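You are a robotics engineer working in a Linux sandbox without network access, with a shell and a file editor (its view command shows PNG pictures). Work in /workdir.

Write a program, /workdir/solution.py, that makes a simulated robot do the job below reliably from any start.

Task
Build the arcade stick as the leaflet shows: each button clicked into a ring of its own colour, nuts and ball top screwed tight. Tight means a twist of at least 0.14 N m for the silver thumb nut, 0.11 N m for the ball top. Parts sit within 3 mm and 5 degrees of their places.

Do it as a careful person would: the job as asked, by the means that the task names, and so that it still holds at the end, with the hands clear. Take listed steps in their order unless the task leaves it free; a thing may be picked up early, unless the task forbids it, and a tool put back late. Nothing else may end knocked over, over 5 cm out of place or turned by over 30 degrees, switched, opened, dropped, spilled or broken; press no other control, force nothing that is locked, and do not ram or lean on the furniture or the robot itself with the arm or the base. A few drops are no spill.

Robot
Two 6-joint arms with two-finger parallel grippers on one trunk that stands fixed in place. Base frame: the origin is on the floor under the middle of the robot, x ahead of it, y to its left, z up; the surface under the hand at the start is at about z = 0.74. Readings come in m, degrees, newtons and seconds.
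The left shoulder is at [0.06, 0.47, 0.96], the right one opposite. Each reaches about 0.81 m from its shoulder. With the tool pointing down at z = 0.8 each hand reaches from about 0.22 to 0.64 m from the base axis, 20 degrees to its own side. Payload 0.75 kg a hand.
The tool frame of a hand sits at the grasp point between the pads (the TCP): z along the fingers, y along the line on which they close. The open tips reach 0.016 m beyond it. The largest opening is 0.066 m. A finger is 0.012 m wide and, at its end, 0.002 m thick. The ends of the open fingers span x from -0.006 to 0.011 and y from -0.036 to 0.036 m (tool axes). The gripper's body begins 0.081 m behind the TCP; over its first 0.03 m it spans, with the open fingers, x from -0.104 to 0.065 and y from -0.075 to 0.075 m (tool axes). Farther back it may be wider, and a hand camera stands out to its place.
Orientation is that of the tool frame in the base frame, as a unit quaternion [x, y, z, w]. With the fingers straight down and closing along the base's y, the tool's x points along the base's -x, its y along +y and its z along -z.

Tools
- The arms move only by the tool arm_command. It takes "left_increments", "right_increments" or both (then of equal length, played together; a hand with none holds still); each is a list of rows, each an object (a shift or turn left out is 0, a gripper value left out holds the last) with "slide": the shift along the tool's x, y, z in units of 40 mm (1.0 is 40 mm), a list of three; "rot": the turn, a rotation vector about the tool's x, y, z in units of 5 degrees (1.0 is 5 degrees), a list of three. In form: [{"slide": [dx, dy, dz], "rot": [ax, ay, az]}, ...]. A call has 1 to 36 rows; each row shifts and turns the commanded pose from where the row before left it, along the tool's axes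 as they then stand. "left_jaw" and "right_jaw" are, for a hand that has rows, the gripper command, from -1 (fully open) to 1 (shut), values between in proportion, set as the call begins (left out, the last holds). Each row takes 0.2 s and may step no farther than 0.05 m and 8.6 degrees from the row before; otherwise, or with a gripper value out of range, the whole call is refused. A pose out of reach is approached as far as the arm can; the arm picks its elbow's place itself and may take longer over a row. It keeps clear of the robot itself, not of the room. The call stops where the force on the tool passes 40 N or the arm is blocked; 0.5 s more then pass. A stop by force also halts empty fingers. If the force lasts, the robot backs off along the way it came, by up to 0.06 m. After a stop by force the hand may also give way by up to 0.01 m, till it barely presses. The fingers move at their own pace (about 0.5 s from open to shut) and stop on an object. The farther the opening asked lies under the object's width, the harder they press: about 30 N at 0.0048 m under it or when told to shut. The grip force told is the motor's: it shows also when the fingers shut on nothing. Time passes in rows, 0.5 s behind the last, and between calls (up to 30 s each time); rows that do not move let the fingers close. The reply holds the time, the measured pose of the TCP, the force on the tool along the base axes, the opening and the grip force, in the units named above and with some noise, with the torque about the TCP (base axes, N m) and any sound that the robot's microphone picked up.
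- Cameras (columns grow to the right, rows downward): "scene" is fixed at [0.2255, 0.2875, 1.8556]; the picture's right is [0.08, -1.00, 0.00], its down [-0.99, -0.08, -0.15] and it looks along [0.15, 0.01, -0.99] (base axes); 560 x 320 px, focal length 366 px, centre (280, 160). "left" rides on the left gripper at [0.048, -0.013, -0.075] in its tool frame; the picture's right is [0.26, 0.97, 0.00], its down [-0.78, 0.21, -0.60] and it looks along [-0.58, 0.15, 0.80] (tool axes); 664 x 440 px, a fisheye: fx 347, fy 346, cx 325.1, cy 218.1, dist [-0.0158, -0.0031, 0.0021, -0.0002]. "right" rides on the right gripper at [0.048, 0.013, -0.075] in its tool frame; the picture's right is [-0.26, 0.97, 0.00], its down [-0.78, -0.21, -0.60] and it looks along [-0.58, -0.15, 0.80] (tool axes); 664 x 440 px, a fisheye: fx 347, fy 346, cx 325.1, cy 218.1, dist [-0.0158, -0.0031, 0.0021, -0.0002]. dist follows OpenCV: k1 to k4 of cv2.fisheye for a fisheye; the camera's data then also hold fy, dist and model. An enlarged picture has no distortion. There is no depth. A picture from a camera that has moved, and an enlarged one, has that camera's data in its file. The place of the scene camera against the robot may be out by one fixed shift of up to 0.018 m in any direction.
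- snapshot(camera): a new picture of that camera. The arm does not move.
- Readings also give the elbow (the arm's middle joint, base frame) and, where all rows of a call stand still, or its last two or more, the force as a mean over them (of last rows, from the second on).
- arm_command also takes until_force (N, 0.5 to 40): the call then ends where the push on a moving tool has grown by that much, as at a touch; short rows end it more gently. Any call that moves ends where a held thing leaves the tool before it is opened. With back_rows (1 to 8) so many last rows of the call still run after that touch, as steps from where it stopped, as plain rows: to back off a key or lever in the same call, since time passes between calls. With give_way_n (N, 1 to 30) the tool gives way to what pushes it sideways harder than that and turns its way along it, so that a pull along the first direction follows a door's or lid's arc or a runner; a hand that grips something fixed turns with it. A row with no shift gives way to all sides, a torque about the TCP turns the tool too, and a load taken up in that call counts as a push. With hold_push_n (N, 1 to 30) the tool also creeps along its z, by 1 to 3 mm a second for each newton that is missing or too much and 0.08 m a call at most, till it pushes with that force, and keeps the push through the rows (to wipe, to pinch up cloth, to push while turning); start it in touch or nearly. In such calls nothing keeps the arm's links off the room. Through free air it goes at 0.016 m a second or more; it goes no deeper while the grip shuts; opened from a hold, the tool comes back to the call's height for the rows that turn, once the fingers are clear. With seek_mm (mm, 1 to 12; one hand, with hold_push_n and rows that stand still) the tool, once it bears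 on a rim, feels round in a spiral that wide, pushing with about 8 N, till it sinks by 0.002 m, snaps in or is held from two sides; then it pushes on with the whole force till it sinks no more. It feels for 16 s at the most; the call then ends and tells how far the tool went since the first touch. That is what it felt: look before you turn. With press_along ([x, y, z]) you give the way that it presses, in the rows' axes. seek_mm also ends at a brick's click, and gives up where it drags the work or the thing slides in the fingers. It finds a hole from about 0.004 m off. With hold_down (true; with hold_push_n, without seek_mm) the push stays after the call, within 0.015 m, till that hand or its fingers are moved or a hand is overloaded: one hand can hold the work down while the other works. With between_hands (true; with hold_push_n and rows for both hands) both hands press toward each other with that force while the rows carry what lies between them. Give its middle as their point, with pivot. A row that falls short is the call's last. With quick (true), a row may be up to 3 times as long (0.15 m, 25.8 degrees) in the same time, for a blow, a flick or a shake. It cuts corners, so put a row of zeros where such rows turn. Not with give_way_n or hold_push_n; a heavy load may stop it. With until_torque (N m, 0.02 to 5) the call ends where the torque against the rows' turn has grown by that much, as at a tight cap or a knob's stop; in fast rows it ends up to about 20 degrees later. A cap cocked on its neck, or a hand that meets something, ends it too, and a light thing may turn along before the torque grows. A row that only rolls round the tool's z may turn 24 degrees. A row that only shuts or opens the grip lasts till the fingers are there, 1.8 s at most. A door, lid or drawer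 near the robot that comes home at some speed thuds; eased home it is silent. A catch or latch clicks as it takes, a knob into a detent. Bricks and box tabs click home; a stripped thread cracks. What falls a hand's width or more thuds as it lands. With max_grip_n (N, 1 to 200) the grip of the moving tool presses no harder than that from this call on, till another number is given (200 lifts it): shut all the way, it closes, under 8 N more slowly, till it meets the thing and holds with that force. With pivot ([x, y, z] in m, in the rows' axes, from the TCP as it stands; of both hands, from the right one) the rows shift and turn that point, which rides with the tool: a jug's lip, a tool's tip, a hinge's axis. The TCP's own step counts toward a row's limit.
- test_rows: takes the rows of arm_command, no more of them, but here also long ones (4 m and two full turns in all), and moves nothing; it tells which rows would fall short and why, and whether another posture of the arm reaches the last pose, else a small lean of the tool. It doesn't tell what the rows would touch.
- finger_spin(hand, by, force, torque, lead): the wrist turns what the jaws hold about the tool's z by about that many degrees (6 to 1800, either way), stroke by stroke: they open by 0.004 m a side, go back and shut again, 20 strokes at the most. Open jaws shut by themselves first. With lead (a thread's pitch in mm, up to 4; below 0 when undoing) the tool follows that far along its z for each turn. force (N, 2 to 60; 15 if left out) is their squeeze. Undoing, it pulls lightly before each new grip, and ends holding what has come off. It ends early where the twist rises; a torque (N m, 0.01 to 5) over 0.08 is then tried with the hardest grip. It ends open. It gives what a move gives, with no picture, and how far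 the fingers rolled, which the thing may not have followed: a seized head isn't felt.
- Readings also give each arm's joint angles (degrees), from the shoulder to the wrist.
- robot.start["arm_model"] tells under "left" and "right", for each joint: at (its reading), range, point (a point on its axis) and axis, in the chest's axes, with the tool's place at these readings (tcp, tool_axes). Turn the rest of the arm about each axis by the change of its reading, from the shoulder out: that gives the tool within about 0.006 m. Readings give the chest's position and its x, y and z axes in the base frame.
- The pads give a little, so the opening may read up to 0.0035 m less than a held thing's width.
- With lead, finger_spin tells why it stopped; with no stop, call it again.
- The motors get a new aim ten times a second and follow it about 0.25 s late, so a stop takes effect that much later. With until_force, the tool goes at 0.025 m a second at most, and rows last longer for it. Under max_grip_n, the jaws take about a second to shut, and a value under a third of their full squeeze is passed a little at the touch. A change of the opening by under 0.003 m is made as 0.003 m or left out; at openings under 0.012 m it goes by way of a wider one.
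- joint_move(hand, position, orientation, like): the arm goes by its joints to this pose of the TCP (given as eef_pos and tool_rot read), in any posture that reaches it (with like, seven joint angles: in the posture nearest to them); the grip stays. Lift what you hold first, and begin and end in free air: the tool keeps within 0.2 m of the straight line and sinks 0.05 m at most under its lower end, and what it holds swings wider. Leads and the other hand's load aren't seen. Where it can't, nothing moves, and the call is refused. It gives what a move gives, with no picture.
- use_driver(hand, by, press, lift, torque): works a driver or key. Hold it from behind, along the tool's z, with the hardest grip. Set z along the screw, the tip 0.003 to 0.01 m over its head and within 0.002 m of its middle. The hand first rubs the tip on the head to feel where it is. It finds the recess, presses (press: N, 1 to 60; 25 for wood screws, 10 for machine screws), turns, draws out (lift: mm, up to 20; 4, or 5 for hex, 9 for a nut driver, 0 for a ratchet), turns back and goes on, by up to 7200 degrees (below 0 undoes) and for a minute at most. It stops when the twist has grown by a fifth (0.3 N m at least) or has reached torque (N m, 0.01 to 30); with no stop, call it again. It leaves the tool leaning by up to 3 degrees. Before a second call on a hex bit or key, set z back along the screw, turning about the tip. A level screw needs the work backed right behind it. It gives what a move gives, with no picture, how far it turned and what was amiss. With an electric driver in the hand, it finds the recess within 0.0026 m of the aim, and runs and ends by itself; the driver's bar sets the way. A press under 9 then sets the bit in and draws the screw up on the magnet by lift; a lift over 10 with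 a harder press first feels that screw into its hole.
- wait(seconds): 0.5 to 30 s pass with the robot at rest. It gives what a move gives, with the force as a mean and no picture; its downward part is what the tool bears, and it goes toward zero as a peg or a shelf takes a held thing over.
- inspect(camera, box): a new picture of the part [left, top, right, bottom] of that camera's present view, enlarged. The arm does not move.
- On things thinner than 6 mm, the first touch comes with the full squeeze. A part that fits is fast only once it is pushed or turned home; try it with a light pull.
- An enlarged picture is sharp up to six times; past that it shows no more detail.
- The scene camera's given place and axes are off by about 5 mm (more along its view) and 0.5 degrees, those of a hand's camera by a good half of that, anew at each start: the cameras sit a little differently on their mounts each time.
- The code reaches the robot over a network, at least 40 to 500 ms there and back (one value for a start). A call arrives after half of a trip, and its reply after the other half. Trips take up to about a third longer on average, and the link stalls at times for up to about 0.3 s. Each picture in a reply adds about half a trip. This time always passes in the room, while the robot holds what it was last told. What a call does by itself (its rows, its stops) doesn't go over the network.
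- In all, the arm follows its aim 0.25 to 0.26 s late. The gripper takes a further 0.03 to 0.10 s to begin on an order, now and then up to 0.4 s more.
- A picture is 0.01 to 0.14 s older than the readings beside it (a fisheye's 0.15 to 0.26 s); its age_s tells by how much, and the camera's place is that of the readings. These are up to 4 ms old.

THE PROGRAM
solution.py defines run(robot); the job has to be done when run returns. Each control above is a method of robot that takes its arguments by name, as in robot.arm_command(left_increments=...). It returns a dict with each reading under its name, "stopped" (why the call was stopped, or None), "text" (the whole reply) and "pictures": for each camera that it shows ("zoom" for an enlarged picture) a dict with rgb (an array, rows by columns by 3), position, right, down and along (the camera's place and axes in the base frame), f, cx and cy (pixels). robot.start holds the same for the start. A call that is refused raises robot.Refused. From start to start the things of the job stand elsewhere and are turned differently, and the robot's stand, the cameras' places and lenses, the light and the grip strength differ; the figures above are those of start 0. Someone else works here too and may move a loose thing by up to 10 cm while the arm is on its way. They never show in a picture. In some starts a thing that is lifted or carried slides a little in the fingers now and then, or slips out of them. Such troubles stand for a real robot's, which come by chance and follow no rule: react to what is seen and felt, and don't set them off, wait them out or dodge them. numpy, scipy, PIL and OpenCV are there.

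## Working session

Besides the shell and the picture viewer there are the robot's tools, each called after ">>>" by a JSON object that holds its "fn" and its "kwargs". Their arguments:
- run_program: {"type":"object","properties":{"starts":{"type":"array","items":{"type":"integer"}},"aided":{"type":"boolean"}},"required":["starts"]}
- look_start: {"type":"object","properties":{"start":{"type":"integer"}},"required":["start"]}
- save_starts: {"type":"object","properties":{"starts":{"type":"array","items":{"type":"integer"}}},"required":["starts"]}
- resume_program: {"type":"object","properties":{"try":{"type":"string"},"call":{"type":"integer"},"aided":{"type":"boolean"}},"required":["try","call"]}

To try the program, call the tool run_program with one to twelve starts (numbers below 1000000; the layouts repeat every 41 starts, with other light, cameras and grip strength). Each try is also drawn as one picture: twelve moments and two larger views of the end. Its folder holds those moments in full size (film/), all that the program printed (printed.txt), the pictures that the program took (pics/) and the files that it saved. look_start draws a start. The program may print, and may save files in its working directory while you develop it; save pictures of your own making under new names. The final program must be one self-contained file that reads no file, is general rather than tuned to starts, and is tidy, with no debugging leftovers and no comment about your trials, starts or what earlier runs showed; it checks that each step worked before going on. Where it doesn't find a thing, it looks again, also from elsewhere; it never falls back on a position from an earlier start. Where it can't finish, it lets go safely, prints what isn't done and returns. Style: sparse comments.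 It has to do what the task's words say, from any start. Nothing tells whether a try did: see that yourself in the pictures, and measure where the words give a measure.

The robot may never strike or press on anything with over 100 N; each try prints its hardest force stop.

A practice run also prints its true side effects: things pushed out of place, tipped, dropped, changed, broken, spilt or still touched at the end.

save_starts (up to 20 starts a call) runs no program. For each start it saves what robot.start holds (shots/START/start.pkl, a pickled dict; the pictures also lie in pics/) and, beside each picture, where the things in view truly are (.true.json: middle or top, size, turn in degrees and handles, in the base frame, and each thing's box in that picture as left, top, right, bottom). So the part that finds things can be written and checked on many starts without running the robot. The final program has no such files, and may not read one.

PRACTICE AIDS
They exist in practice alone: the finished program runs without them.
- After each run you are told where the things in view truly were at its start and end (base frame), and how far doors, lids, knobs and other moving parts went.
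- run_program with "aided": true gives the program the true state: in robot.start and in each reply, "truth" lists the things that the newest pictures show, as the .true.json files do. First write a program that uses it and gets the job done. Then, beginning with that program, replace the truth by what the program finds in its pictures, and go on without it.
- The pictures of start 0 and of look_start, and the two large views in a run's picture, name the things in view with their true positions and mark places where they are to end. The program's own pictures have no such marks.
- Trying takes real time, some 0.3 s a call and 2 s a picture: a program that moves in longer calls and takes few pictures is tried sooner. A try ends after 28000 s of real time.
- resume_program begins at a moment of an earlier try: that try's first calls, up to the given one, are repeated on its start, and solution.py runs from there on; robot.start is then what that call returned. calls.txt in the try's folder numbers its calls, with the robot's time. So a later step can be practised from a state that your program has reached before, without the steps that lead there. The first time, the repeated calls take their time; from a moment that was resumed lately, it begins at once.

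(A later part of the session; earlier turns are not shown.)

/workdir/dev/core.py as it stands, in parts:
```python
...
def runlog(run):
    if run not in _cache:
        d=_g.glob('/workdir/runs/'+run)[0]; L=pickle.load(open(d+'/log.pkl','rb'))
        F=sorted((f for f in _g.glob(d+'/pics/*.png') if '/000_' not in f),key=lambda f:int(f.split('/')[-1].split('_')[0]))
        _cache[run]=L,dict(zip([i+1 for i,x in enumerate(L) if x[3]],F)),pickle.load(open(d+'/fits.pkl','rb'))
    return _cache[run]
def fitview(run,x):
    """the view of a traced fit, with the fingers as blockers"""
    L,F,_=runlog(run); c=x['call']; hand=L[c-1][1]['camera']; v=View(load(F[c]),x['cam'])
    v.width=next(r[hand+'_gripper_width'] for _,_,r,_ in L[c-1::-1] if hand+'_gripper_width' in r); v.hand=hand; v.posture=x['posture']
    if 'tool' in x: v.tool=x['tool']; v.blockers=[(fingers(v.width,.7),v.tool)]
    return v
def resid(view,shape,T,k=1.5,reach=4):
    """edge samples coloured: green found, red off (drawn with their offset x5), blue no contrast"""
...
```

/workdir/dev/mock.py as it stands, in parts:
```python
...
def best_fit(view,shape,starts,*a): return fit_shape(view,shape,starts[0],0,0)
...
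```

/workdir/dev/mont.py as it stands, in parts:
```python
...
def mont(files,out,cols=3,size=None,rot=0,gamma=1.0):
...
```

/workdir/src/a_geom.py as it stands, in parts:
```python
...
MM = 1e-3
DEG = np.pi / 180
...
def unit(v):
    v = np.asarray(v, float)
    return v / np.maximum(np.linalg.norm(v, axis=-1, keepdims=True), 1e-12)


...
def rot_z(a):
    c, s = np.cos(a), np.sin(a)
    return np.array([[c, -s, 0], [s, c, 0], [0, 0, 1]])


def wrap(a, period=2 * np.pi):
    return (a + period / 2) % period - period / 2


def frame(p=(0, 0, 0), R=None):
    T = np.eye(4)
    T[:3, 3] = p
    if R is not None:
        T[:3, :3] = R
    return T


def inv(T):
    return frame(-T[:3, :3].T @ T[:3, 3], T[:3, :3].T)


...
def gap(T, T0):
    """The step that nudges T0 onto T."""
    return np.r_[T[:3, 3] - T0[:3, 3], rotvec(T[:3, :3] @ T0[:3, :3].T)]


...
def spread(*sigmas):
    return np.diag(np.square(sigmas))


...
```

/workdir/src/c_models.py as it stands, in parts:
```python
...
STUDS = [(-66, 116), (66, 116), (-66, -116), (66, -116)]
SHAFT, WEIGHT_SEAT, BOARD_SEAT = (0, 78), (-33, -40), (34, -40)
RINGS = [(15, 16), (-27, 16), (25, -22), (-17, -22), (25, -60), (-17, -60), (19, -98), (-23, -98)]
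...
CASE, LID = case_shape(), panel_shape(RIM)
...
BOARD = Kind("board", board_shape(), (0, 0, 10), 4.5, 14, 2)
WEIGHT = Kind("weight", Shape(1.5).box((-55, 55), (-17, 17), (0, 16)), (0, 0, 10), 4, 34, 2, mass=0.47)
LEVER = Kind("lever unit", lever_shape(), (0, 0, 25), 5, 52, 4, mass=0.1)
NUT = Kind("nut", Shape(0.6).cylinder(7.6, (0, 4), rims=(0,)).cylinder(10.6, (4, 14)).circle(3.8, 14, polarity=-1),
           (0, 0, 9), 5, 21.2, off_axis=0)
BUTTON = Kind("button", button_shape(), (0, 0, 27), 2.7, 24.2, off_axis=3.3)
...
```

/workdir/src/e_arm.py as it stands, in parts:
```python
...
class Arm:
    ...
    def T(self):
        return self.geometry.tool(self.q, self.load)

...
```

>>> {"fn": "run_program", "kwargs": {"starts": [0,1,7], "aided": true}}

```text
start 0: the program ran to its end; ended at 857 s after 360 calls; force stops 0; side effects: as washer is still touched; picture: runs/014_start0/film.png
truly, at the start (base frame, m): steel weight middle [0.564, 0.295, 0.756], turned 81.0 degrees; encoder board middle [0.602, 0.475, 0.755], turned 154.0 degrees; lever unit middle [0.562, 0.71, 0.794], turned -85.0 degrees; button panel middle [0.405, 0.628, 0.772], turned -90.0 degrees; dust washer middle [0.57, 0.128, 0.761], turned 90.0 degrees; shaft sleeve middle [0.319, 0.005, 0.762], turned 149.0 degrees; silver thumb nut middle [0.452, 0.157, 0.755], turned -133.0 degrees; silver thumb nut middle [0.485, 0.073, 0.755], turned 90.0 degrees; silver thumb nut middle [0.526, -0.052, 0.755], turned 16.0 degrees; silver thumb nut middle [0.309, -0.088, 0.755], turned 110.0 degrees; red arcade button middle [0.332, 0.071, 0.763], turned 156.0 degrees; red arcade button middle [0.517, 0.024, 0.763], turned -63.0 degrees; yellow arcade button middle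 [0.318, 0.143, 0.763], turned -155.0 degrees; yellow arcade button middle [0.434, -0.078, 0.763], turned 44.0 degrees; green arcade button middle [0.522, -0.101, 0.763], turned -94.0 degrees; green arcade button middle [0.298, 0.25, 0.763], turned -123.0 degrees
truly, at the end (base frame, m): encoder board middle [0.485, 0.282, 0.768], turned 88.0 degrees; lever unit middle [0.439, 0.405, 0.8], turned 178.0 degrees; button panel middle [0.438, 0.327, 0.802], turned -92.0 degrees; dust washer middle [0.575, 0.125, 0.791], turned 90.0 degrees; shaft sleeve middle [0.319, 0.005, 0.762], turned 149.0 degrees; silver thumb nut middle [0.374, 0.445, 0.811], turned -46.0 degrees; silver thumb nut middle [0.368, 0.213, 0.811], turned 81.0 degrees; silver thumb nut middle [0.526, -0.052, 0.755], turned 16.0 degrees; silver thumb nut middle [0.309, -0.088, 0.755], turned 110.0 degrees; red arcade button middle [0.453, 0.343, 0.799], turned -155.0 degrees; red arcade button middle [0.411, 0.344, 0.799], turned -26.0 degrees; yellow arcade button middle [0.462, 0.305, 0.799], turned -116.0 degrees; yellow arcade button middle [0.434, -0.078, 0.763], turned 44.0 degrees; green arcade button middle [0.522, -0.101, 0.763], turned -94.0 degrees; green arcade button middle [0.298, 0.25, 0.763], turned -123.0 degrees; blue arcade button middle [0.578, 0.064, 0.763], turned -170.0 degrees
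^^^^^^^^^^^
  File "solution.py", line 1383, in get
    pose,opening=b.carry(arm,goal,rise*MM)
                 ~~~~~~~^^^^^^^^^^^^^^^^^^
  File "solution.py", line 1264, in carry
    raise Trouble(f"the {part.kind.name} sits badly in the hand")
<run_path>.Trouble: the washer sits badly in the hand

real 1384 s, sim 857 s

start 1: the program ran to its end; ended at 135 s after 89 calls; force stops 0; side effects: as weight is still touched; picture: runs/014_start1/film.png
truly, at the start (base frame, m): steel weight middle [0.589, 0.216, 0.756], turned -124.0 degrees; encoder board middle [0.612, 0.398, 0.755], turned -1.0 degrees; lever unit middle [0.551, 0.694, 0.794], turned 77.0 degrees; button panel middle [0.405, 0.628, 0.772], turned -90.0 degrees; dust washer middle [0.57, 0.128, 0.761], turned 90.0 degrees; shaft sleeve middle [0.563, 0.057, 0.762], turned 54.0 degrees; silver thumb nut middle [0.327, 0.172, 0.755], turned -27.0 degrees; silver thumb nut middle [0.518, 0.084, 0.755], turned -25.0 degrees; silver thumb nut middle [0.581, -0.092, 0.755], turned 155.0 degrees; silver thumb nut middle [0.525, -0.007, 0.755], turned -79.0 degrees; red arcade button middle [0.436, 0.081, 0.763], turned 102.0 degrees; red arcade button middle [0.338, -0.05, 0.763], turned -18.0 degrees; yellow arcade button middle [0.356, -0.143, 0.756], turned -11.0 degrees; yellow arcade button middle [0.465, 0.024, 0.763], turned 84.0 degrees; green arcade button middle [0.59, 0.014, 0.763], turned -5.0 degrees; green arcade button middle [0.276, 0.068, 0.756], turned -93.0 degrees
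truly, at the end (base frame, m): steel weight middle [0.577, 0.222, 0.778], turned -124.0 degrees; encoder board middle [0.493, 0.279, 0.767], turned -89.0 degrees; lever unit middle [0.551, 0.694, 0.794], turned 77.0 degrees; button panel middle [0.405, 0.628, 0.772], turned -90.0 degrees; dust washer middle [0.57, 0.128, 0.761], turned 90.0 degrees; shaft sleeve middle [0.563, 0.057, 0.762], turned 54.0 degrees; silver thumb nut middle [0.327, 0.172, 0.755], turned -27.0 degrees; silver thumb nut middle [0.518, 0.084, 0.755], turned -25.0 degrees; silver thumb nut middle [0.581, -0.092, 0.755], turned 155.0 degrees; silver thumb nut middle [0.525, -0.007, 0.755], turned -79.0 degrees; red arcade button middle [0.436, 0.081, 0.763], turned 102.0 degrees; red arcade button middle [0.338, -0.05, 0.763], turned -18.0 degrees; yellow arcade button middle [0.356, -0.143, 0.756], turned -11.0 degrees; yellow arcade button middle [0.465, 0.024, 0.763], turned 84.0 degrees; green arcade button middle [0.59, 0.014, 0.763], turned -5.0 degrees; green arcade button middle [0.276, 0.068, 0.756], turned -93.0 degrees
^^^^^^^^^^^^^^^^^^^^^^^^^^^
  File "solution.py", line 988, in travel
    raise Trouble(f"the {arm.hand} arm was stopped on its way: {arm.stopped}")
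<run_path>.Trouble: the left arm was stopped on its way: stopped in row 5 (left hand): the arm was blocked; the commanded pose is now the measured one

real 155 s, sim 135 s

start 7: the program ran to its end; ended at 194 s after 159 calls; force stops 1, the hardest at 40 N; side effects: as panel is still touched; picture: runs/014_start7/film.png
truly, at the start (base frame, m): steel weight middle [0.556, 0.243, 0.756], turned -109.0 degrees; encoder board middle [0.556, 0.408, 0.755], turned 32.0 degrees; lever unit middle [0.485, 0.566, 0.794], turned 64.0 degrees; button panel middle [0.355, 0.528, 0.772], turned -90.0 degrees; dust washer middle [0.52, 0.028, 0.761], turned 90.0 degrees; shaft sleeve middle [0.473, -0.162, 0.762], turned 146.0 degrees; silver thumb nut middle [0.261, 0.224, 0.755], turned 28.0 degrees; silver thumb nut middle [0.411, -0.024, 0.755], turned 118.0 degrees; silver thumb nut middle [0.533, -0.194, 0.755], turned -146.0 degrees; silver thumb nut middle [0.451, -0.114, 0.755], turned 20.0 degrees; red arcade button middle [0.365, -0.027, 0.763], turned 90.0 degrees; red arcade button middle [0.295, -0.092, 0.763], turned 90.0 degrees; yellow arcade button middle [0.298, -0.243, 0.756], turned 34.0 degrees; yellow arcade button middle [0.419, -0.191, 0.763], turned -154.0 degrees; green arcade button middle [0.258, -0.163, 0.763], turned -170.0 degrees; green arcade button middle [0.455, 0.036, 0.763], turned -55.0 degrees
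truly, at the end (base frame, m): steel weight middle [0.356, 0.188, 0.764], turned 91.0 degrees; encoder board middle [0.424, 0.188, 0.765], turned -90.0 degrees; lever unit middle [0.397, 0.306, 0.805], turned 1.0 degrees; button panel middle [0.391, 0.225, 0.832], turned -90.0 degrees; dust washer middle [0.52, 0.028, 0.76], turned 90.0 degrees; shaft sleeve middle [0.473, -0.162, 0.762], turned 146.0 degrees; silver thumb nut middle [0.261, 0.224, 0.755], turned 28.0 degrees; silver thumb nut middle [0.411, -0.024, 0.755], turned 118.0 degrees; silver thumb nut middle [0.533, -0.194, 0.755], turned -146.0 degrees; silver thumb nut middle [0.451, -0.114, 0.755], turned 20.0 degrees; red arcade button middle [0.365, -0.027, 0.762], turned 90.0 degrees; red arcade button middle [0.295, -0.092, 0.762], turned 90.0 degrees; yellow arcade button middle [0.298, -0.243, 0.756], turned 34.0 degrees; yellow arcade button middle [0.419, -0.191, 0.762], turned -154.0 degrees; green arcade button middle [0.258, -0.163, 0.762], turned -170.0 degrees; green arcade button middle [0.455, 0.036, 0.762], turned -55.0 degrees
on.py", line 842, in go
    raise Trouble(f"the {self.hand} arm was stopped: {self.stopped}")
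<run_path>.Trouble: the left arm was stopped: stopped in row 2 (left hand): the force on the tool passed its limit at 40 N (the readings are from after the stop); the commanded pose is now the measured one

real 244 s, sim 194 s
```

```bash
cd /workdir && grep -vE "sight|fingers|rough" runs/014_start0/log.txt | cut -c1-230 | sed -n 1,75p
```

```text
   4    4s case 0.75/799 [ -0.8 112.5   5.4   1.1  -0.7   1.9] pic4
  20   26s case [-5.9 -1.8  2.2  0.  -0.  -0.2]
  37   51s case [-5.3 -0.6  0.4  0.   0.  -0. ]
  38   51s route board left 0 [0.4707 0.2864 0.7561] 0.06864
  41   56s locate board 0.62/697 [ 1.7  1.7 -4.1 -0.4  0.3  0. ] pic41
  45   60s grasp [-0.2  0.7 -0.1  0.3  0.3  0.5] opening 0.026
  46   62s width 0.0129
  48   63s grip board 0.58/495 [-0.3  0.1  2.  -0.3 -0.   0. ] pic48
  50   67s grip board 0.61/506 [-0.1 -0.1  0.2  0.   0.1  0.2] pic50
  53   70s offer True [ 0.9 -0.8  9.6 -0.2 -0.3 -0.1]
  54   70s grip board 0.58/505 [-0.   0.   0.1  0.  -0.1 -0.1] pic54
  61   76s offer False [-1.7  0.2 -0.   0.2  0.7 -0.1]
  62   77s insert [ 0.7 -0.6  6.3  0.1  0.6  0. ] [-2.6, 1.1, 7.3]
  63   80s insert [ 2.5 -0.7  6.3  0.   0.5  0.2] [1.6, -0.9, 7.7]
  64   82s insert [ 3.9 -1.   6.2 -0.2  0.3  0.3] [0.7, -1.3, 7.5]
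  65   85s insert [ 4.4 -0.6  6.2 -0.1  0.1 -0.1] [3.0, -0.5, 7.6]
  65   85s insert [ 4.4 -0.6  6.2 -0.1  0.1 -0.1] [3.0, -0.5, 7.6]
  66   85s grip board 0.58/502 [-0.   0.   0.3  0.2  0.5  0.1] pic66
  71   91s locate board 0.28/697 [ 3.9 -2.1 -2.2  0.  -0.3 -0. ] pic71
  71   91s trouble the board is not where it was
  71   91s placed [ 5.7 -2.6  7.3 -0.2  0.5 -0. ]
  72   91s route weight left -20 [0.587  0.5059 0.7484] relay 10.53
  74   94s locate weight 0.56/229 [ 2.1 -0.5 -5.   0.1 -0.   0.5] pic74
  80  100s grasp [-0.4 -0.6 -0.8  0.2  0.1 -0.1] opening 0.041
  81  102s width 0.0336
  83  103s grip weight 0.55/183 [ 0.5  0.3  0.3 -1.6  0.6 -0.1] pic83
  85  107s grip weight 0.57/188 [-0.3 -0.2  0.4 -0.1  0.4 -0.6] pic85
  91  114s route weight left 0 [0.4039 0.286  0.7524] 1.074
  93  116s locate weight 0.73/199 [-0.3 -0.2 -1.4 -0.1 -0.5  0.5] pic93
 102  124s grasp [-0.2  0.3  0.4  0.2  0.2  0.1] opening 0.046
 103  126s width 0.0336
 105  127s grip weight 0.50/163 [-0.5 -0.  -1.1 -0.  -1.3 -0. ] pic105
 107  132s grip weight 0.76/158 [ 0.2 -0.6 -0.1  0.1  0.4 -0. ] pic107
 109  134s offer True [ 0.3  0.5  6.3  0.2 -0.3 -0.2]
 110  134s grip weight 0.80/160 [ 0.1 -0.9 -0.3  0.5 -0.2  0.1] pic110
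 117  140s offer False [0.1 0.6 3.3 0.  0.1 0. ]
 118  142s insert [-0.4 -0.3  3.7 -0.   0.2  0.2] [-0.1, -0.8, -2.8]
 118  142s insert [-0.4 -0.3  3.7 -0.   0.2  0.2] [-0.1, -0.8, -2.8]
 119  144s insert [-1.6  0.3 -1.1  0.1  0.5  0. ] [0.3, -0.5, -4.2]
 120  144s grip weight 0.73/161 [ 0.1 -0.5 -0.7 -1.6 -0.1 -0.1] pic120
 125  150s locate weight 0.63/176 [-0.2  1.2 -1.1 -0.1 -0.1  0.2] pic125
 125  150s placed [-0.1 -1.  -2.5 -1.9  0.3  0.2]
 126  150s route lever unit left 0 [0.4369 0.404  0.7522] 0.1453
 128  154s locate lever unit 0.54/548 [ 0.4  1.4 -5.9 -0.1 -0.4  0.1] pic128
 131  158s grasp [-0.2  0.1 -0.6 -0.   0.2  0.1] opening 0.064
 132  160s width 0.0514
 134  161s grip lever unit 0.45/546 [-0.1  0.   1.8 -0.1  0.8 -0.1] pic134
 136  167s grip lever unit 0.42/546 [ 0.1  0.2  0.5 -0.7 -0.2 -0.1] pic136
 138  169s offer True [ 0.3  0.9  4.7 -0.2 -0.   0.3]
 139  169s grip lever unit 0.44/546 [-0.   0.   0.1 -0.   0.   0.2] pic139
 142  172s offer True [-0.5  0.1  2.4  0.2 -0.  -0.1]
 143  174s insert [ 0.3  0.5 10.9  0.3 -0.1 -0.1] [-0.3, 1.2, 2.4]
 144  176s insert [-0.9  1.2 10.   0.1  0.2  0.2] [-1.9, 1.3, 0.3]
 145  179s insert [-1.8  1.6  8.   0.3  0.5  0.2] [-0.7, 0.7, -0.9]
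 145  179s insert [-1.8  1.6  8.   0.3  0.5  0.2] [-0.7, 0.7, -0.9]
 146  181s insert [-1.8  2.3  0.1  0.5  0.7  0.2] [1.0, 0.6, 0.7]
 147  181s grip lever unit 0.43/545 [ 0.1  0.6 -0.2  1.1 -0.2 -0. ] pic147
 152  186s locate lever unit 0.46/483 [-0.  -0.4 -0.  -0.4 -0.   0. ] pic152
 152  186s placed [-0.2  0.3  0.4  1.   0.4  0.3]
 153  186s route panel left 0 [0.4367 0.3261 0.7981] 0.06344
 155  190s locate panel 0.71/629 [ 1.1  0.1 -3.4 -0.2  0.2 -0. ] pic155
 158  193s grasp [ 0.8 -0.5  0.7 -0.1 -0.2  0.3] opening 0.034
 159  194s width 0.0203
 161  196s grip panel 0.52/355 [ 0.9 -0.9  0.3  0.1  0.1 -1.1] pic161
 163  201s grip panel 0.55/354 [-0.  0.  0.  0.  0.  0.] pic163
 166  204s offer True [ 0.9  0.   5.4 -0.2 -0.   0.2]
 167  204s grip panel 0.51/355 [ 0.  0. -0. -0.  0.  0.] pic167
 174  210s offer False [-0.  -0.   1.6  0.2  0.1 -0.1]
 175  211s insert [ 1.  -0.1 15.9 -0.  -0.2 -0.1] [-0.9, -0.4, 6.6]
 176  214s insert [-0.3  1.3 13.5  0.3  0.4 -0.2] [-0.9, 0.7, -1.1]
 176  214s insert [-0.3  1.3 13.5  0.3  0.4 -0.2] [-0.9, 0.7, -1.1]
 177  216s insert [-0.3  1.5  1.2  0.1  0.5 -0.2] [0.6, 0.5, -0.6]
 178  216s grip panel 0.51/357 [-0.1  0.  -0.1 -0.3  0.3  0.3] pic178
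 183  222s locate panel 0.69/605 [ 0.   0.7 -0.3  0.1 -0.3 -0. ] pic183
 183  222s placed [ 0.9  1.7  1.4 -0.2  0.4 -0. ]
```

```bash
cd /workdir && grep -vE "sight|fingers|rough" runs/014_start0/log.txt | sed -n '76,200p' | grep -v "^  " | cut -c1-130 | head -0; grep -vE "sight|fingers|rough" runs/014_start0/log.txt | sed -n '76,200p' | awk '{ if ($3=="spin") print substr($0,1,330); else if ($3==">") print substr($0,1,200); else print substr($0,1,110)}' | head -110
```

```text
 184  222s route nut left 0 [0.3707 0.4421 0.8021] 0.02583
 186  224s locate nut 0.56/239 [ 2.5  0.3 -3.  -0.1  0.  -0. ] pic186
 190  228s grasp [ 0.   0.2 -0.2 -0.1 -0.   0.2] opening 0.0332
 191  230s width 0.0203
 193  231s grip nut 0.51/208 [-0.3  2.1  1.5 -0.7 -0.2 -0. ] pic193
 195  236s grip nut 0.53/200 [ 0.1 -0.1 -0.8 -0.4  1.5  0. ] pic195
 196  238s offer True [ 0.2 -0.7  6.4 -0.2  0.3  0. ]
 197  238s grip nut 0.52/200 [ 0.2 -0.2 -0.1 -0.6 -0.5 -0. ] pic197
 202  242s offer True [-0.3 -0.6  3.3 -0.2  0.1 -0.1]
 203  244s insert [-1.1 -0.3  6.7 -0.1  0.3  0.3] [-0.7, -0.8, 3.7]
 203  244s insert [-1.1 -0.3  6.7 -0.1  0.3  0.3] [-0.7, -0.8, 3.7]
 204  245s insert [-0.5 -0.1  2.2  0.3  0.1  0.3] [-5.1, -0.3, 19.7]
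 205  245s grip nut 0.56/216 [-0.5  0.1  3.8 -0.3  0.6  0. ] pic205
 207  313s spin [  -4.3   -1.8   10.     1.7    3.7 -156.1] 0.0661 time: 312.6|left_eef_pos: [0.3697, 0.4403, 0.8283]|left_tool_rot: [0.976, 0.217, 0.016, -0.013]|left_wrist_force: [1.0, 0.3, -1.0]|left_mean force: [2.18, -0.25, -1.01]|left_ft_torque: [0.03, 0.01, 0.01]|left_gripper_width: 0.0661|left_gripper_force: 0.1|left_joi
 209  378s spin [  -0.8    0.5   14.9    2.6    3.9 -163.7] 0.0661 time: 378.1|left_eef_pos: [0.373, 0.4427, 0.8333]|left_tool_rot: [0.988, 0.152, 0.02, -0.014]|left_wrist_force: [-0.6, 0.9, 0.0]|left_mean force: [0.28, 0.03, 0.78]|left_ft_torque: [0.02, 0.04, -0.02]|left_gripper_width: 0.0661|left_gripper_force: 0.0|left_joint 
 211  452s spin [  -3.7    0.8   13.3    1.4    4.3 -179.9] 0.0658 time: 452.1|left_eef_pos: [0.3701, 0.4435, 0.8317]|left_tool_rot: [1.0, 0.011, 0.01, -0.017]|left_wrist_force: [2.6, 0.5, -1.4]|left_mean force: [2.19, -0.1, -1.4]|left_ft_torque: [-0.02, -0.05, 0.0]|left_gripper_width: 0.0658|left_gripper_force: 0.1|left_joint a
 213  539s spin [ 2.  -1.4 17.   0.9 -0.5 -1.9] 0 time: 538.8|left_eef_pos: [0.3784, 0.4416, 0.8355]|left_tool_rot: [0.006, 1.0, 0.022, 0.022]|left_wrist_force: [0.3, 0.2, -0.1]|left_mean force: [-0.19, 0.14, 0.46]|left_ft_torque: [0.0, -0.02, 0.0]|left_gripper_width: 0.0|left_gripper_force: 24.3|left_joint angles: [6.8, 8.2, 0.
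 219  544s locate nut 0.17/239 [-8.2  1.  -0.4 -0.1 -0.  -0.1] pic219
 219  544s trouble the nut is not where it was
 219  544s placed [ 2.4 -1.4 17.1  0.9 -0.6 -1.9]
 220  544s route nut left 0 [0.3705 0.2104 0.8021] 0.2607
 222  549s locate nut 0.50/240 [ 2.1  1.  -0.1 -0.1  0.1  0. ] pic222
 235  561s grasp [-0.4  1.   0.5 -0.2 -0.2  0.1] opening 0.0332
 236  563s width 0.0203
 238  564s grip nut 0.56/197 [-0.8  0.3 -1.5 -0.2 -0.   0. ] pic238
 240  567s grip nut 0.65/197 [-0.1  0.  -0.3  0.2  0.5  0. ] pic240
 243  570s offer True [-0.7 -0.3  7.7 -0.2 -0.6  0.2]
 244  570s grip nut 0.65/197 [ 0.1 -0.1 -0.2 -0.2  0.  -0. ] pic244
 251  576s offer False [ 1.2 -0.4  5.7 -0.3 -0.3 -0.2]
 252  577s insert [-1.8  1.   5.5 -0.2  0.   0.1] [1.1, 0.3, 4.7]
 252  577s insert [-1.8  1.   5.5 -0.2  0.   0.1] [1.1, 0.3, 4.7]
 253  579s insert [-1.3  0.8  2.7 -0.4 -0.2  0.5] [-2.7, 2.2, 18.3]
 254  579s grip nut 0.58/196 [-0.5  0.5  2.5  0.1  0.7  0. ] pic254
 256  640s spin [   0.7    0.8    0.8    2.    -0.8 -147.2] 0.0322 time: 640.1|left_eef_pos: [0.3748, 0.2094, 0.8258]|left_tool_rot: [0.995, -0.095, 0.014, 0.006]|left_wrist_force: [-1.1, 0.2, -0.1]|left_mean force: [-0.92, 0.64, -1.09]|left_ft_torque: [-0.03, -0.02, -0.02]|left_gripper_width: 0.0322|left_gripper_force: 0.1|left
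 258  704s spin [  -6.7    3.6   -4.6    1.3   -1.3 -144.8] 0.0522 time: 703.6|left_eef_pos: [0.3676, 0.2124, 0.8203]|left_tool_rot: [0.997, -0.074, 0.011, 0.011]|left_wrist_force: [-0.1, -0.2, -0.2]|left_mean force: [-0.19, 0.13, -0.61]|left_ft_torque: [0.05, 0.05, -0.02]|left_gripper_width: 0.0522|left_gripper_force: 0.0|left_
 260  745s spin [ -8.    3.7  -2.4   0.4   0.9 -59.9] 0.0522 time: 744.6|left_eef_pos: [0.3674, 0.2117, 0.8225]|left_tool_rot: [0.786, 0.618, 0.004, 0.01]|left_wrist_force: [0.5, 0.2, 0.3]|left_mean force: [-0.14, -0.14, 0.16]|left_ft_torque: [0.02, 0.0, 0.02]|left_gripper_width: 0.0522|left_gripper_force: 0.0|left_joint angles:
 266  750s locate nut 0.50/240 [ 0.4  0.1  3.9 -0.1 -0.2 -0. ] pic266
 266  750s placed [ -6.4   1.4   2.1   0.2   0.5 -59.9]
 267  750s route button left 0 [0.4519 0.342  0.7818] 0.0007589
 269  752s locate button 0.52/354 [ 2.9 -1.2 -4.1  0.   0.2 -0.4] pic269
 273  757s grasp [ 0.1 -0.7  0.  -0.3  0.  -0.2] opening 0.0312
 274  758s width 0.0227
 276  760s grip button 0.45/278 [-1.   1.2 -1.6 -0.3 -0.1  0. ] pic276
 278  764s grip button 0.36/281 [ 0.5 -0.  -0.4 -0.2 -0.9 -0. ] pic278
 281  767s offer True [ 0.7 -0.2  9.   0.3  0.2 -0.1]
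 282  767s grip button 0.41/282 [ 0.1 -0.  -0.2  0.1 -0.3 -0. ] pic282
 289  774s offer False [-0.1  0.1  1.7 -0.2  0.2 -0.6]
 290  775s insert [-2.   0.5 15.4  0.   0.7  0. ] [0.1, 0.4, 0.7]
 290  775s insert [-2.   0.5 15.4  0.   0.7  0. ] [0.1, 0.4, 0.7]
 291  778s    > arm_command {'heard': 'snap'}
 291  778s insert [-2.9  0.6 -3.4  0.2  1.3  0.6] [-0.8, 0.5, 26.9]
 292  778s grip button 0.52/283 [ 1.8 -0.5  2.8 -1.4 -7.2  0.1] pic292
 297  783s locate button 0.55/288 [-0.5  0.3  0.1  1.2  1.9  0.1] pic297
 297  783s placed [-1.   0.5  0.1  0.  -4.2  0.7]
 298  783s route button left 0 [0.4619 0.304  0.7818] 0.0007787
 300  786s locate button 0.36/352 [ 1.   0.2 -4.8  0.1 -0.   4.5] pic300
 305  792s grasp [ 0.1 -0.   0.6  0.1  0.2 -0.1] opening 0.0312
 306  793s width 0.0231
 308  795s grip button 0.43/258 [ 1.  -1.5 -1.5 -0.8 -0.5 -0. ] pic308
 310  799s grip button 0.31/258 [ 0.1 -0.1 -0.1 -0.2 -0.5 -0. ] pic310
 312  802s offer True [-0.9 -0.2  4.6 -0.1 -0.1  0.2]
 313  802s grip button 0.30/257 [ 0.4 -0.1 -0.5 -0.4 -0.9 -0. ] pic313
 313  802s offer True [-0.  -0.2  2.9 -0.1 -0.2  0.1]
 314  804s insert [-2.3 -0.3 16.  -0.   0.1 -0.3] [1.7, 1.0, 3.2]
 314  804s insert [-2.3 -0.3 16.  -0.   0.1 -0.3] [1.7, 1.0, 3.2]
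 315  807s    > arm_command {'heard': 'snap'}
 315  807s insert [-0.5  0.4 -3.1 -0.  -0.  -0.7] [1.2, 0.2, 24.8]
 316  807s grip button 0.31/260 [-0.7  0.1  2.3 -0.2 -0.3 -0. ] pic316
 321  812s locate button 0.47/288 [-0.6 -0.4  0.8  0.1  0.   0. ] pic321
 321  812s placed [-0.   0.1 -1.7  0.  -0.1 -0.7]
 322  812s route button left -20 [0.4099 0.342  0.7817] 3.334
 324  816s locate button 0.28/351 [ 0.4  0.9 -4.9  0.1  0.1  4.3] pic324
 324  816s trouble the button is not where it was
 325  816s route button left -20 [0.4099 0.342  0.7817] 3.334
 327  817s locate button 0.43/358 [ 3.8 -1.5  1.6 -0.  -0.  -0. ] pic327
 331  822s grasp [ 0.4 -0.7  0.6  0.1 -0.2 -0.2] opening 0.0312
 332  823s width 0.0231
 334  825s grip button 0.17/289 [-0.4  0.6 -1.  -0.5 -0.8  0. ] pic334
 336  830s grip button 0.26/285 [-1.2  0.5 -1.8 -0.1 -2.5 -0. ] pic336
 338  832s offer True [-1.2  0.   6.6 -0.   0.   0.1]
 339  832s grip button 0.17/273 [ 0.2 -0.1 -0.6  0.3  1.   0. ] pic339
 340  833s offer True [-0.2 -0.2  3.3 -0.1  0.   0.1]
 341  835s insert [ 4.2 -0.6 22.9 -0.6 -1.1  0.1] [-7.9, 2.1, 21.2]
 342  838s insert [ 0.4  1.1 16.1 -0.1  0.   0. ] [-0.3, -0.4, 0.9]
 342  838s insert [ 0.4  1.1 16.1 -0.1  0.   0. ] [-0.3, -0.4, 0.9]
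 343  840s    > arm_command {'heard': 'snap'}
 343  840s insert [ 0.2  1.2  0.4 -0.1 -0.1 -0.2] [-3.9, -0.3, 27.6]
 344  840s grip button 0.39/296 [-1.6  0.1 -3.3 -0.1  0.3 -0. ] pic344
 349  846s locate button 0.44/274 [-1.4 -0.2  1.6 -0.2 -0.   0. ] pic349
 349  846s placed [-2.   1.3 -0.4 -0.5 -0.  -0.2]
 350  846s route washer left -10 [0.4369 0.404  0.8071] 1.676
 352  849s locate washer 0.78/280 [ 2.4 -0.5 -5.2 -0.2 -0.  -2.8] pic352
 357  854s grasp [-0.1  0.3 -0.6  0.   0.2  0.1] opening 0.052
 358  855s width 0.0378
 360  857s grip washer 0.60/232 [-0.8  0.1  2.3 -0.7 -0.2 -0. ] pic360
Traceback (most recent call last):
  File "solution.py", line 1352, in run
    try: test(r)
         ~~~~^^^
  File "solution.py", line 1407, in test
    done(*get(WASHER,at(SHAFT,PANEL_TOP+5),38,51,2))
          ~~~^^^^^^^^^^^^^^^^^^^^^^^^^^^^^^^^^^^^^^
  File "solution.py", line 1383, in get
    pose,opening=b.carry(arm,goal,rise*MM)
                 ~~~~~~~^^^^^^^^^^^^^^^^^^
  File "solution.py", line 1264, in carry
    raise Trouble(f"the {part.kind.name} sits badly in the hand")
<run_path>.Trouble: the washer sits badly in the hand
```

```bash
cd /workdir && W=420 dev/py <<'E'
L,F,X=runlog('014_start0')
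for i,(n,k,r,p) in enumerate(L):
    if n=='finger_spin':
        t=r['text'].split('\n'); print(i+1,k,[x for x in t if not x.startswith(('left_','right_','chest','time'))], r['left_ft_torque'])
E
python3 dev/show.py 014_start0 205 208 210 212 214 254 257 259 261 -c 5 -s 330; ls pics/v.png; grep -n "finger_spin" runs/014_start0/calls.txt | cut -c1-250 | head -3
```

```text
207 {'hand': 'left', 'by': 1080, 'lead': 1.0, 'torque': 0.2} ['fingers rolled: 700.0', 'strokes: 5'] [0.03, 0.01, 0.01]
209 {'hand': 'left', 'by': 1080, 'lead': 1.0, 'torque': 0.2} ['fingers rolled: 550.0', 'strokes: 4'] [0.02, 0.04, -0.02]
211 {'hand': 'left', 'by': 1080, 'lead': 1.0, 'torque': 0.2} ['fingers rolled: 720.0', 'strokes: 5'] [-0.02, -0.05, 0.0]
213 {'hand': 'left', 'by': 1080, 'lead': 1.0, 'torque': 0.2} ['fingers rolled: 272.0', 'strokes: 5', 'stopped: the grip shut on nothing'] [0.0, -0.02, 0.0]
256 {'hand': 'left', 'by': 1080, 'lead': 1.5, 'torque': 0.3} ['fingers rolled: 1050.0', 'strokes: 7'] [-0.03, -0.02, -0.02]
258 {'hand': 'left', 'by': 1080, 'lead': 1.5, 'torque': 0.3} ['fingers rolled: 900.0', 'strokes: 6'] [0.05, 0.05, -0.02]
260 {'hand': 'left', 'by': 1080, 'lead': 1.5, 'torque': 0.3} ['fingers rolled: 319.0', 'strokes: 4', 'stopped: the twist at the wrist rose to the torque asked for'] [0.02, 0.0, 0.02]
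pics/v.png
207:207 312.6 s finger_spin
209:209 378.1 s finger_spin
211:211 452.1 s finger_spin
```

View /workdir/pics/v.png

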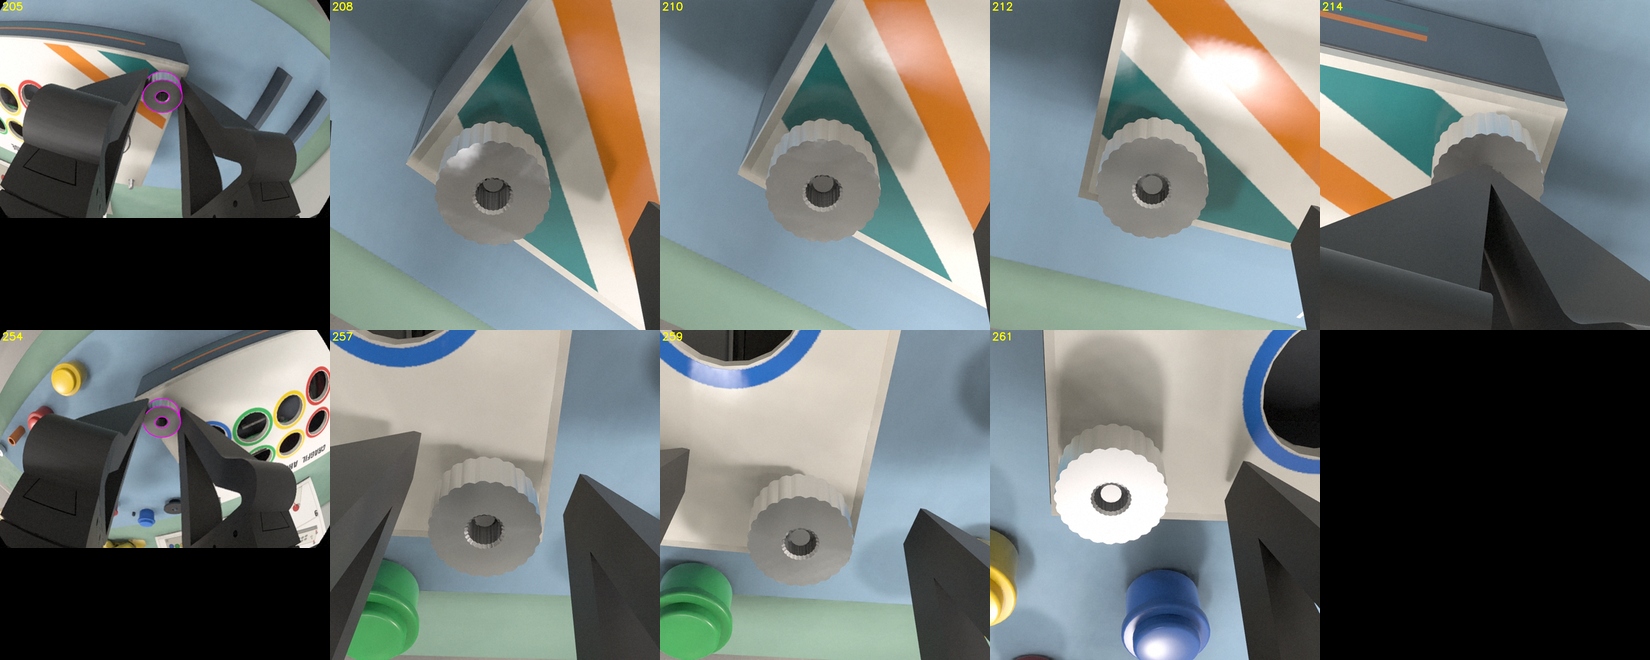

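```bash
cd /workdir
grep -E "sight" runs/014_start0/log.txt | cut -c1-110 | sed -n '13,24p'; echo; grep -vE "sight|fingers|rough" runs/014_start1/log.txt | cut -c1-110 | sed -n '5,30p'; echo;  grep -vE "sight|fingers|rough|grip|route" runs/014_start7/log.txt | cut -c1-110 | sed -n '4,42p'; python3 dev/show.py 014_start0 54 66 71 -c 3 -s 660; ls pics/v.png
```

```text
  35   49s sight right span 4 0.60/1085 [-0.4 -0.1  0.  -0.1 -0.3  0.3] pic35
  37   51s sight right span 4 0.61/1084 [ 0.2  0.1  0.1 -0.  -0.   0.1] pic37
  50   67s sight left span 4 0.72/147 [ 1.1  0.4 -0.1  0.1 -0.2 -0. ] pic50
  54   70s sight left span 3 0.70/118 [0.7 0.6 0.1 0.1 0.1 0.1] pic54
 107  132s sight left span 3 0.59/133 [ 1.2 -0.7 -0.1 -0.2 -0.2 -0.1] pic107
 110  134s sight left span 3 0.52/144 [ 1.  -0.3 -0.  -0.1 -0.2 -0.2] pic110
 136  167s sight left span 3 0.60/429 [-0.2  0.4 -0.4 -0.   0.1  0. ] pic136
 139  169s sight left span 3 0.56/458 [ 0.1 -0.1 -0.  -0.1  0.1  0. ] pic139
 163  201s sight left span 3 0.00/0 [0. 0. 0. 0. 0. 0.] pic163
 167  204s sight left span 3 0.00/0 [0. 0. 0. 0. 0. 0.] pic167
 195  236s sight left span 3 0.50/258 [-0.8  1.4  0.  -0.2  0.1 -0. ] pic195
 197  238s sight left span 3 0.49/244 [-0.4  1.5  0.5 -0.2 -0.   0.1] pic197

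  41   68s locate board 0.52/695 [ 3.2  2.3  0.4 -0.2 -0.2  0.4] pic41
  50   80s grasp [ 1.6 -0.5  4.   0.1 -0.6 -0.1] opening 0.026
  51   81s width 0.0129
  53   83s grip board 0.55/500 [-2.1  0.  -0.7 -0.1 -0.1 -0.1] pic53
  55   88s grip board 0.50/500 [-0.  -0.2  0.2  0.2 -0.   0.2] pic55
  58   92s offer True [-0.5  0.8  5.9 -0.  -0.1  0.1]
  59   92s grip board 0.52/501 [-0.  -0.1 -0.1 -0.   0.1 -0. ] pic59
  66   99s offer False [-2.7 -1.   6.  -0.1  0.5  0.1]
  67  101s insert [ 2.3 -0.9  6.   0.1  0.  -0.4] [-4.0, 0.5, 7.3]
  68  104s insert [ 4.6 -1.6  5.8 -0.5 -0.2  0. ] [0.6, -0.4, 7.7]
  69  107s insert [ 4.8 -1.2  5.5 -0.5 -0.2 -0.2] [0.8, -1.7, 8.6]
  70  109s insert [ 5.8 -1.5  5.  -0.5 -0.6 -0.4] [0.6, -1.1, 6.5]
  70  109s insert [ 5.8 -1.5  5.  -0.5 -0.6 -0.4] [0.6, -1.1, 6.5]
  71  111s insert [ 9.9 -3.   4.4 -0.7 -1.  -0.4] [-5.6, 2.1, 12.1]
  72  111s grip board 0.45/498 [-0.5  0.3  1.2  0.5  2.1  0.1] pic72
  77  118s locate board 0.31/697 [ 9.6 -3.5  2.4 -0.   0.2  1. ] pic77
  77  118s trouble the board is not where it was
  77  118s placed [10.4 -5.7  6.6 -0.3  1.4 -0.3]
  78  118s route weight left 0 [0.4116 0.2908 0.7513] 2.299
  80  123s locate weight 0.64/198 [ 3.4  2.8 -1.4  0.5 -0.4  0.3] pic80
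  85  130s grasp [-0.5 -0.5 -0.3 -0.2 -0.  -0. ] opening 0.046
  86  131s width 0.0338
  88  133s grip weight 0.61/167 [ 0.1  0.1 -1.3 -0.2 -0.2 -0. ] pic88
  89  135s    > arm_command {'stopped': 'stopped in row 5 (left hand): the arm was blocked; the commanded pose
Traceback (most recent call last):
  File "solution.py", line 1352, in run

  41   56s locate board 0.58/697 [ 3.2  0.4 -0.6 -0.1 -0.   0.4] pic41
  51   65s grasp [-0.8  0.  -0.6 -0.   0.2  0.1] opening 0.026
  52   67s width 0.0127
  58   75s offer True [-0.   0.7  5.1 -0.3  0.6 -0. ]
  66   80s offer False [-0.6  0.7  0.2  0.1  0.3 -0.4]
  67   82s insert [-0.3  0.2  6.8  0.3  0.5 -0.4] [-3.8, 3.5, 8.9]
  68   84s insert [ 1.1  1.   3.5  0.5  0.2 -0. ] [3.1, -1.0, 1.8]
  68   84s insert [ 1.1  1.   3.5  0.5  0.2 -0. ] [3.1, -1.0, 1.8]
  69   86s insert [1.7 1.1 0.2 0.7 0.1 0.1] [-3.0, 1.5, 4.6]
  75   92s locate board 0.64/697 [ 0.4 -0.3  0.2 -0.2  0.3  0.2] pic75
  75   92s placed [ 0.2 -2.2  1.  -0.1  0.1  0.3]
  78   95s locate weight 0.60/210 [ 2.7 -2.6 -3.3 -0.6  0.5  0.9] pic78
  90  106s grasp [ 0.9 -0.5  1.3 -0.2 -0.2 -0. ] opening 0.046
  91  107s width 0.0338
  98  118s offer True [-0.9 -0.5  4.8 -0.4  0.6 -0.4]
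 106  124s offer False [-1.5  0.7  0.2  0.1  0.   0. ]
 107  125s insert [-0.9  0.5  3.4  0.1  0.   0.1] [-1.2, 0.5, -0.2]
 107  125s insert [-0.9  0.5  3.4  0.1  0.   0.1] [-1.2, 0.5, -0.2]
 108  127s insert [-1.2  0.1  1.8  0.1  0.2 -0.1] [-0.9, 1.3, 9.7]
 114  133s locate weight 0.47/169 [ 3.2 -1.6 -1.9  0.1 -0.   0.1] pic114
 114  133s placed [0.5 0.5 0.3 2.2 0.6 0.2]
 117  137s locate lever unit 0.50/548 [ 3.5  0.3 -2.5  0.2 -0.3 -0.1] pic117
 120  142s grasp [-0.4  0.1  0.5  0.1 -0.1  0.3] opening 0.064
 121  143s width 0.0515
 127  152s offer True [ 0.3  1.4  4.9 -0.4  0.2  0. ]
 133  157s offer True [ 0.1 -0.3  2.2 -0.6  0.5 -0.4]
 134  159s insert [-0.8  0.7 11.  -0.6  0.4 -0.4] [0.5, -0.5, 6.1]
 135  161s insert [-0.8  1.  10.7 -0.5  0.4 -0.3] [-0.1, -0.2, 6.7]
 136  164s insert [-0.8  0.5 10.6 -0.7  0.4  0.2] [0.6, 0.1, 4.1]
 137  166s insert [-0.6 -1.3 10.  -0.8  0.4 -0. ] [0.3, 0.0, 8.4]
 137  166s insert [-0.6 -1.3 10.  -0.8  0.4 -0. ] [0.3, 0.0, 8.4]
 143  172s locate lever unit 0.22/546 [ 1.5  1.7 -1.  -0.1  0.   0.1] pic143
 143  172s trouble the lever unit is not where it was
 143  172s placed [-2.8 -3.3 11.  -0.7  0.5  0.2]
 146  176s locate panel 0.74/612 [ 3.9 -0.6 -2.2  0.2  0.1  0.3] pic146
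 149  180s grasp [-0.1 -0.3  0.2  0.  -0.1 -0. ] opening 0.034
 150  181s width 0.0203
 159  194s    > arm_command {'stopped': 'stopped in row 2 (left hand): the force on the tool passed its limit 
Traceback (most recent call last):
pics/v.png
```

View /workdir/pics/v.png

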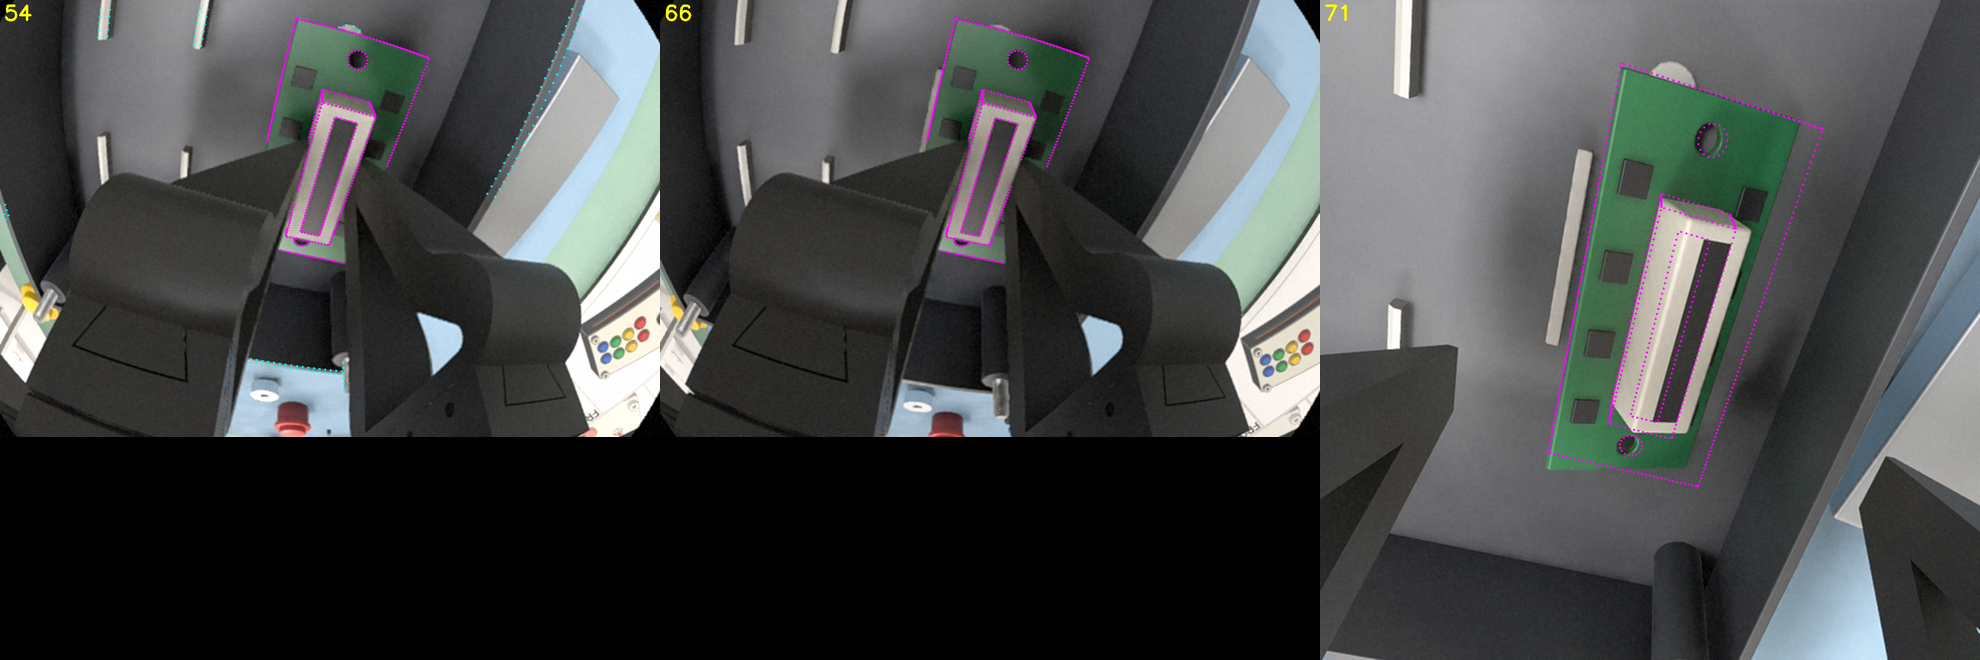

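```bash
cd /workdir && dev/py <<'E'
np.set_printoptions(precision=1,suppress=True)
at=lambda xy,z,yaw=0:frame(np.array([*xy,z])*MM,rot_z(yaw*DEG))
ims=[]
for run,c,kind,seat in (('014_start7',70,BOARD,at(BOARD_SEAT,7.7,90)),('014_start0',120,WEIGHT,at(WEIGHT_SEAT,4,90)),('014_start0',147,LEVER,at(SHAFT,4)),('014_start0',205,NUT,at(STUDS[0],60)),('014_start0',254,NUT,at(STUDS[2],60)),('014_start0',316,BUTTON,at(RINGS[2],33.6))):
    L,F,X=runlog(run); x=[x for x in X if x['call']==c][0]; v=fitview(run,x)
    prev=[y for y in X if y['tag']=='sight' and y['call']<c][-1]
    v.blockers.append((kind.shape,x['T'])); sh=LID if kind in(NUT,BUTTON) else CASE
    f=best_fit(v,sh,[prev['T']],spread(*[2*MM]*3,*[.4*DEG]*3),.003,.6)
    sig=np.sqrt(np.diag(np.linalg.inv(f.information+np.linalg.inv(spread(*[2*MM]*3,*[.4*DEG]*3)))))*U
    g=gap(x['T'],f.T@seat); g[5]=wrap(g[5],np.pi/2)
    d=unit(x['T'][:3,3]-v.eye)
    print(kind.name,'%.2f/%d'%(f.score,f.count),'case moved',gap(f.T,prev['T'])*U,'sig',sig[:3],'part-seat',g[:3]*1e3,'sight dir',np.round(d*10).astype(int))
    a=resid(v,sh,f.T,1,4); v.blockers.pop(); b=resid(v,kind.shape,x['T'],1,4); base=(255*(v.rgb/255.)**.7).astype('u1'); a[(b!=base).any(-1)]=b[(b!=base).any(-1)]; ims.append(a)
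mont(ims[:4],'/workdir/pics/v.png',2,800)
E
ls pics/v.png
```

```text
board 0.67/110 case moved [ 0.8 -1.6 -0.2 -0.1  0.  -0.1] sig [0.1 1.  0.1] part-seat [-0.6 -0.2  0.9] sight dir [ 1 -4 -9]
weight 0.45/216 case moved [-0.1  0.7 -0.2 -0.1  0.2 -0.2] sig [0.1 0.3 0.1] part-seat [-0.  -2.8 -1.6] sight dir [ 1 -4 -9]
lever unit 0.47/386 case moved [-0.2  0.3  0.2 -0.   0.  -0.1] sig [0.1 0.1 0.1] part-seat [-0.1  0.4  0.3] sight dir [ 1 -4 -9]
nut 0.73/197 case moved [-0.  -0.2  0.6 -0.1  0.1 -0.1] sig [0.5 0.2 0.4] part-seat [-0.8  0.1 -0. ] sight dir [ 5  1 -9]
nut 0.70/466 case moved [ 0.3 -0.  -0.7 -0.1  0.   0. ] sig [0.3 0.2 0.2] part-seat [-0.8  0.2  0.2] sight dir [ 4 -2 -9]
button 0.54/465 case moved [-0.1  0.6 -0.1 -0.   0.1 -0.3] sig [0.2 0.1 0.1] part-seat [ 0.2  0.1 -0.2] sight dir [ 4  0 -9]
pics/v.png
```

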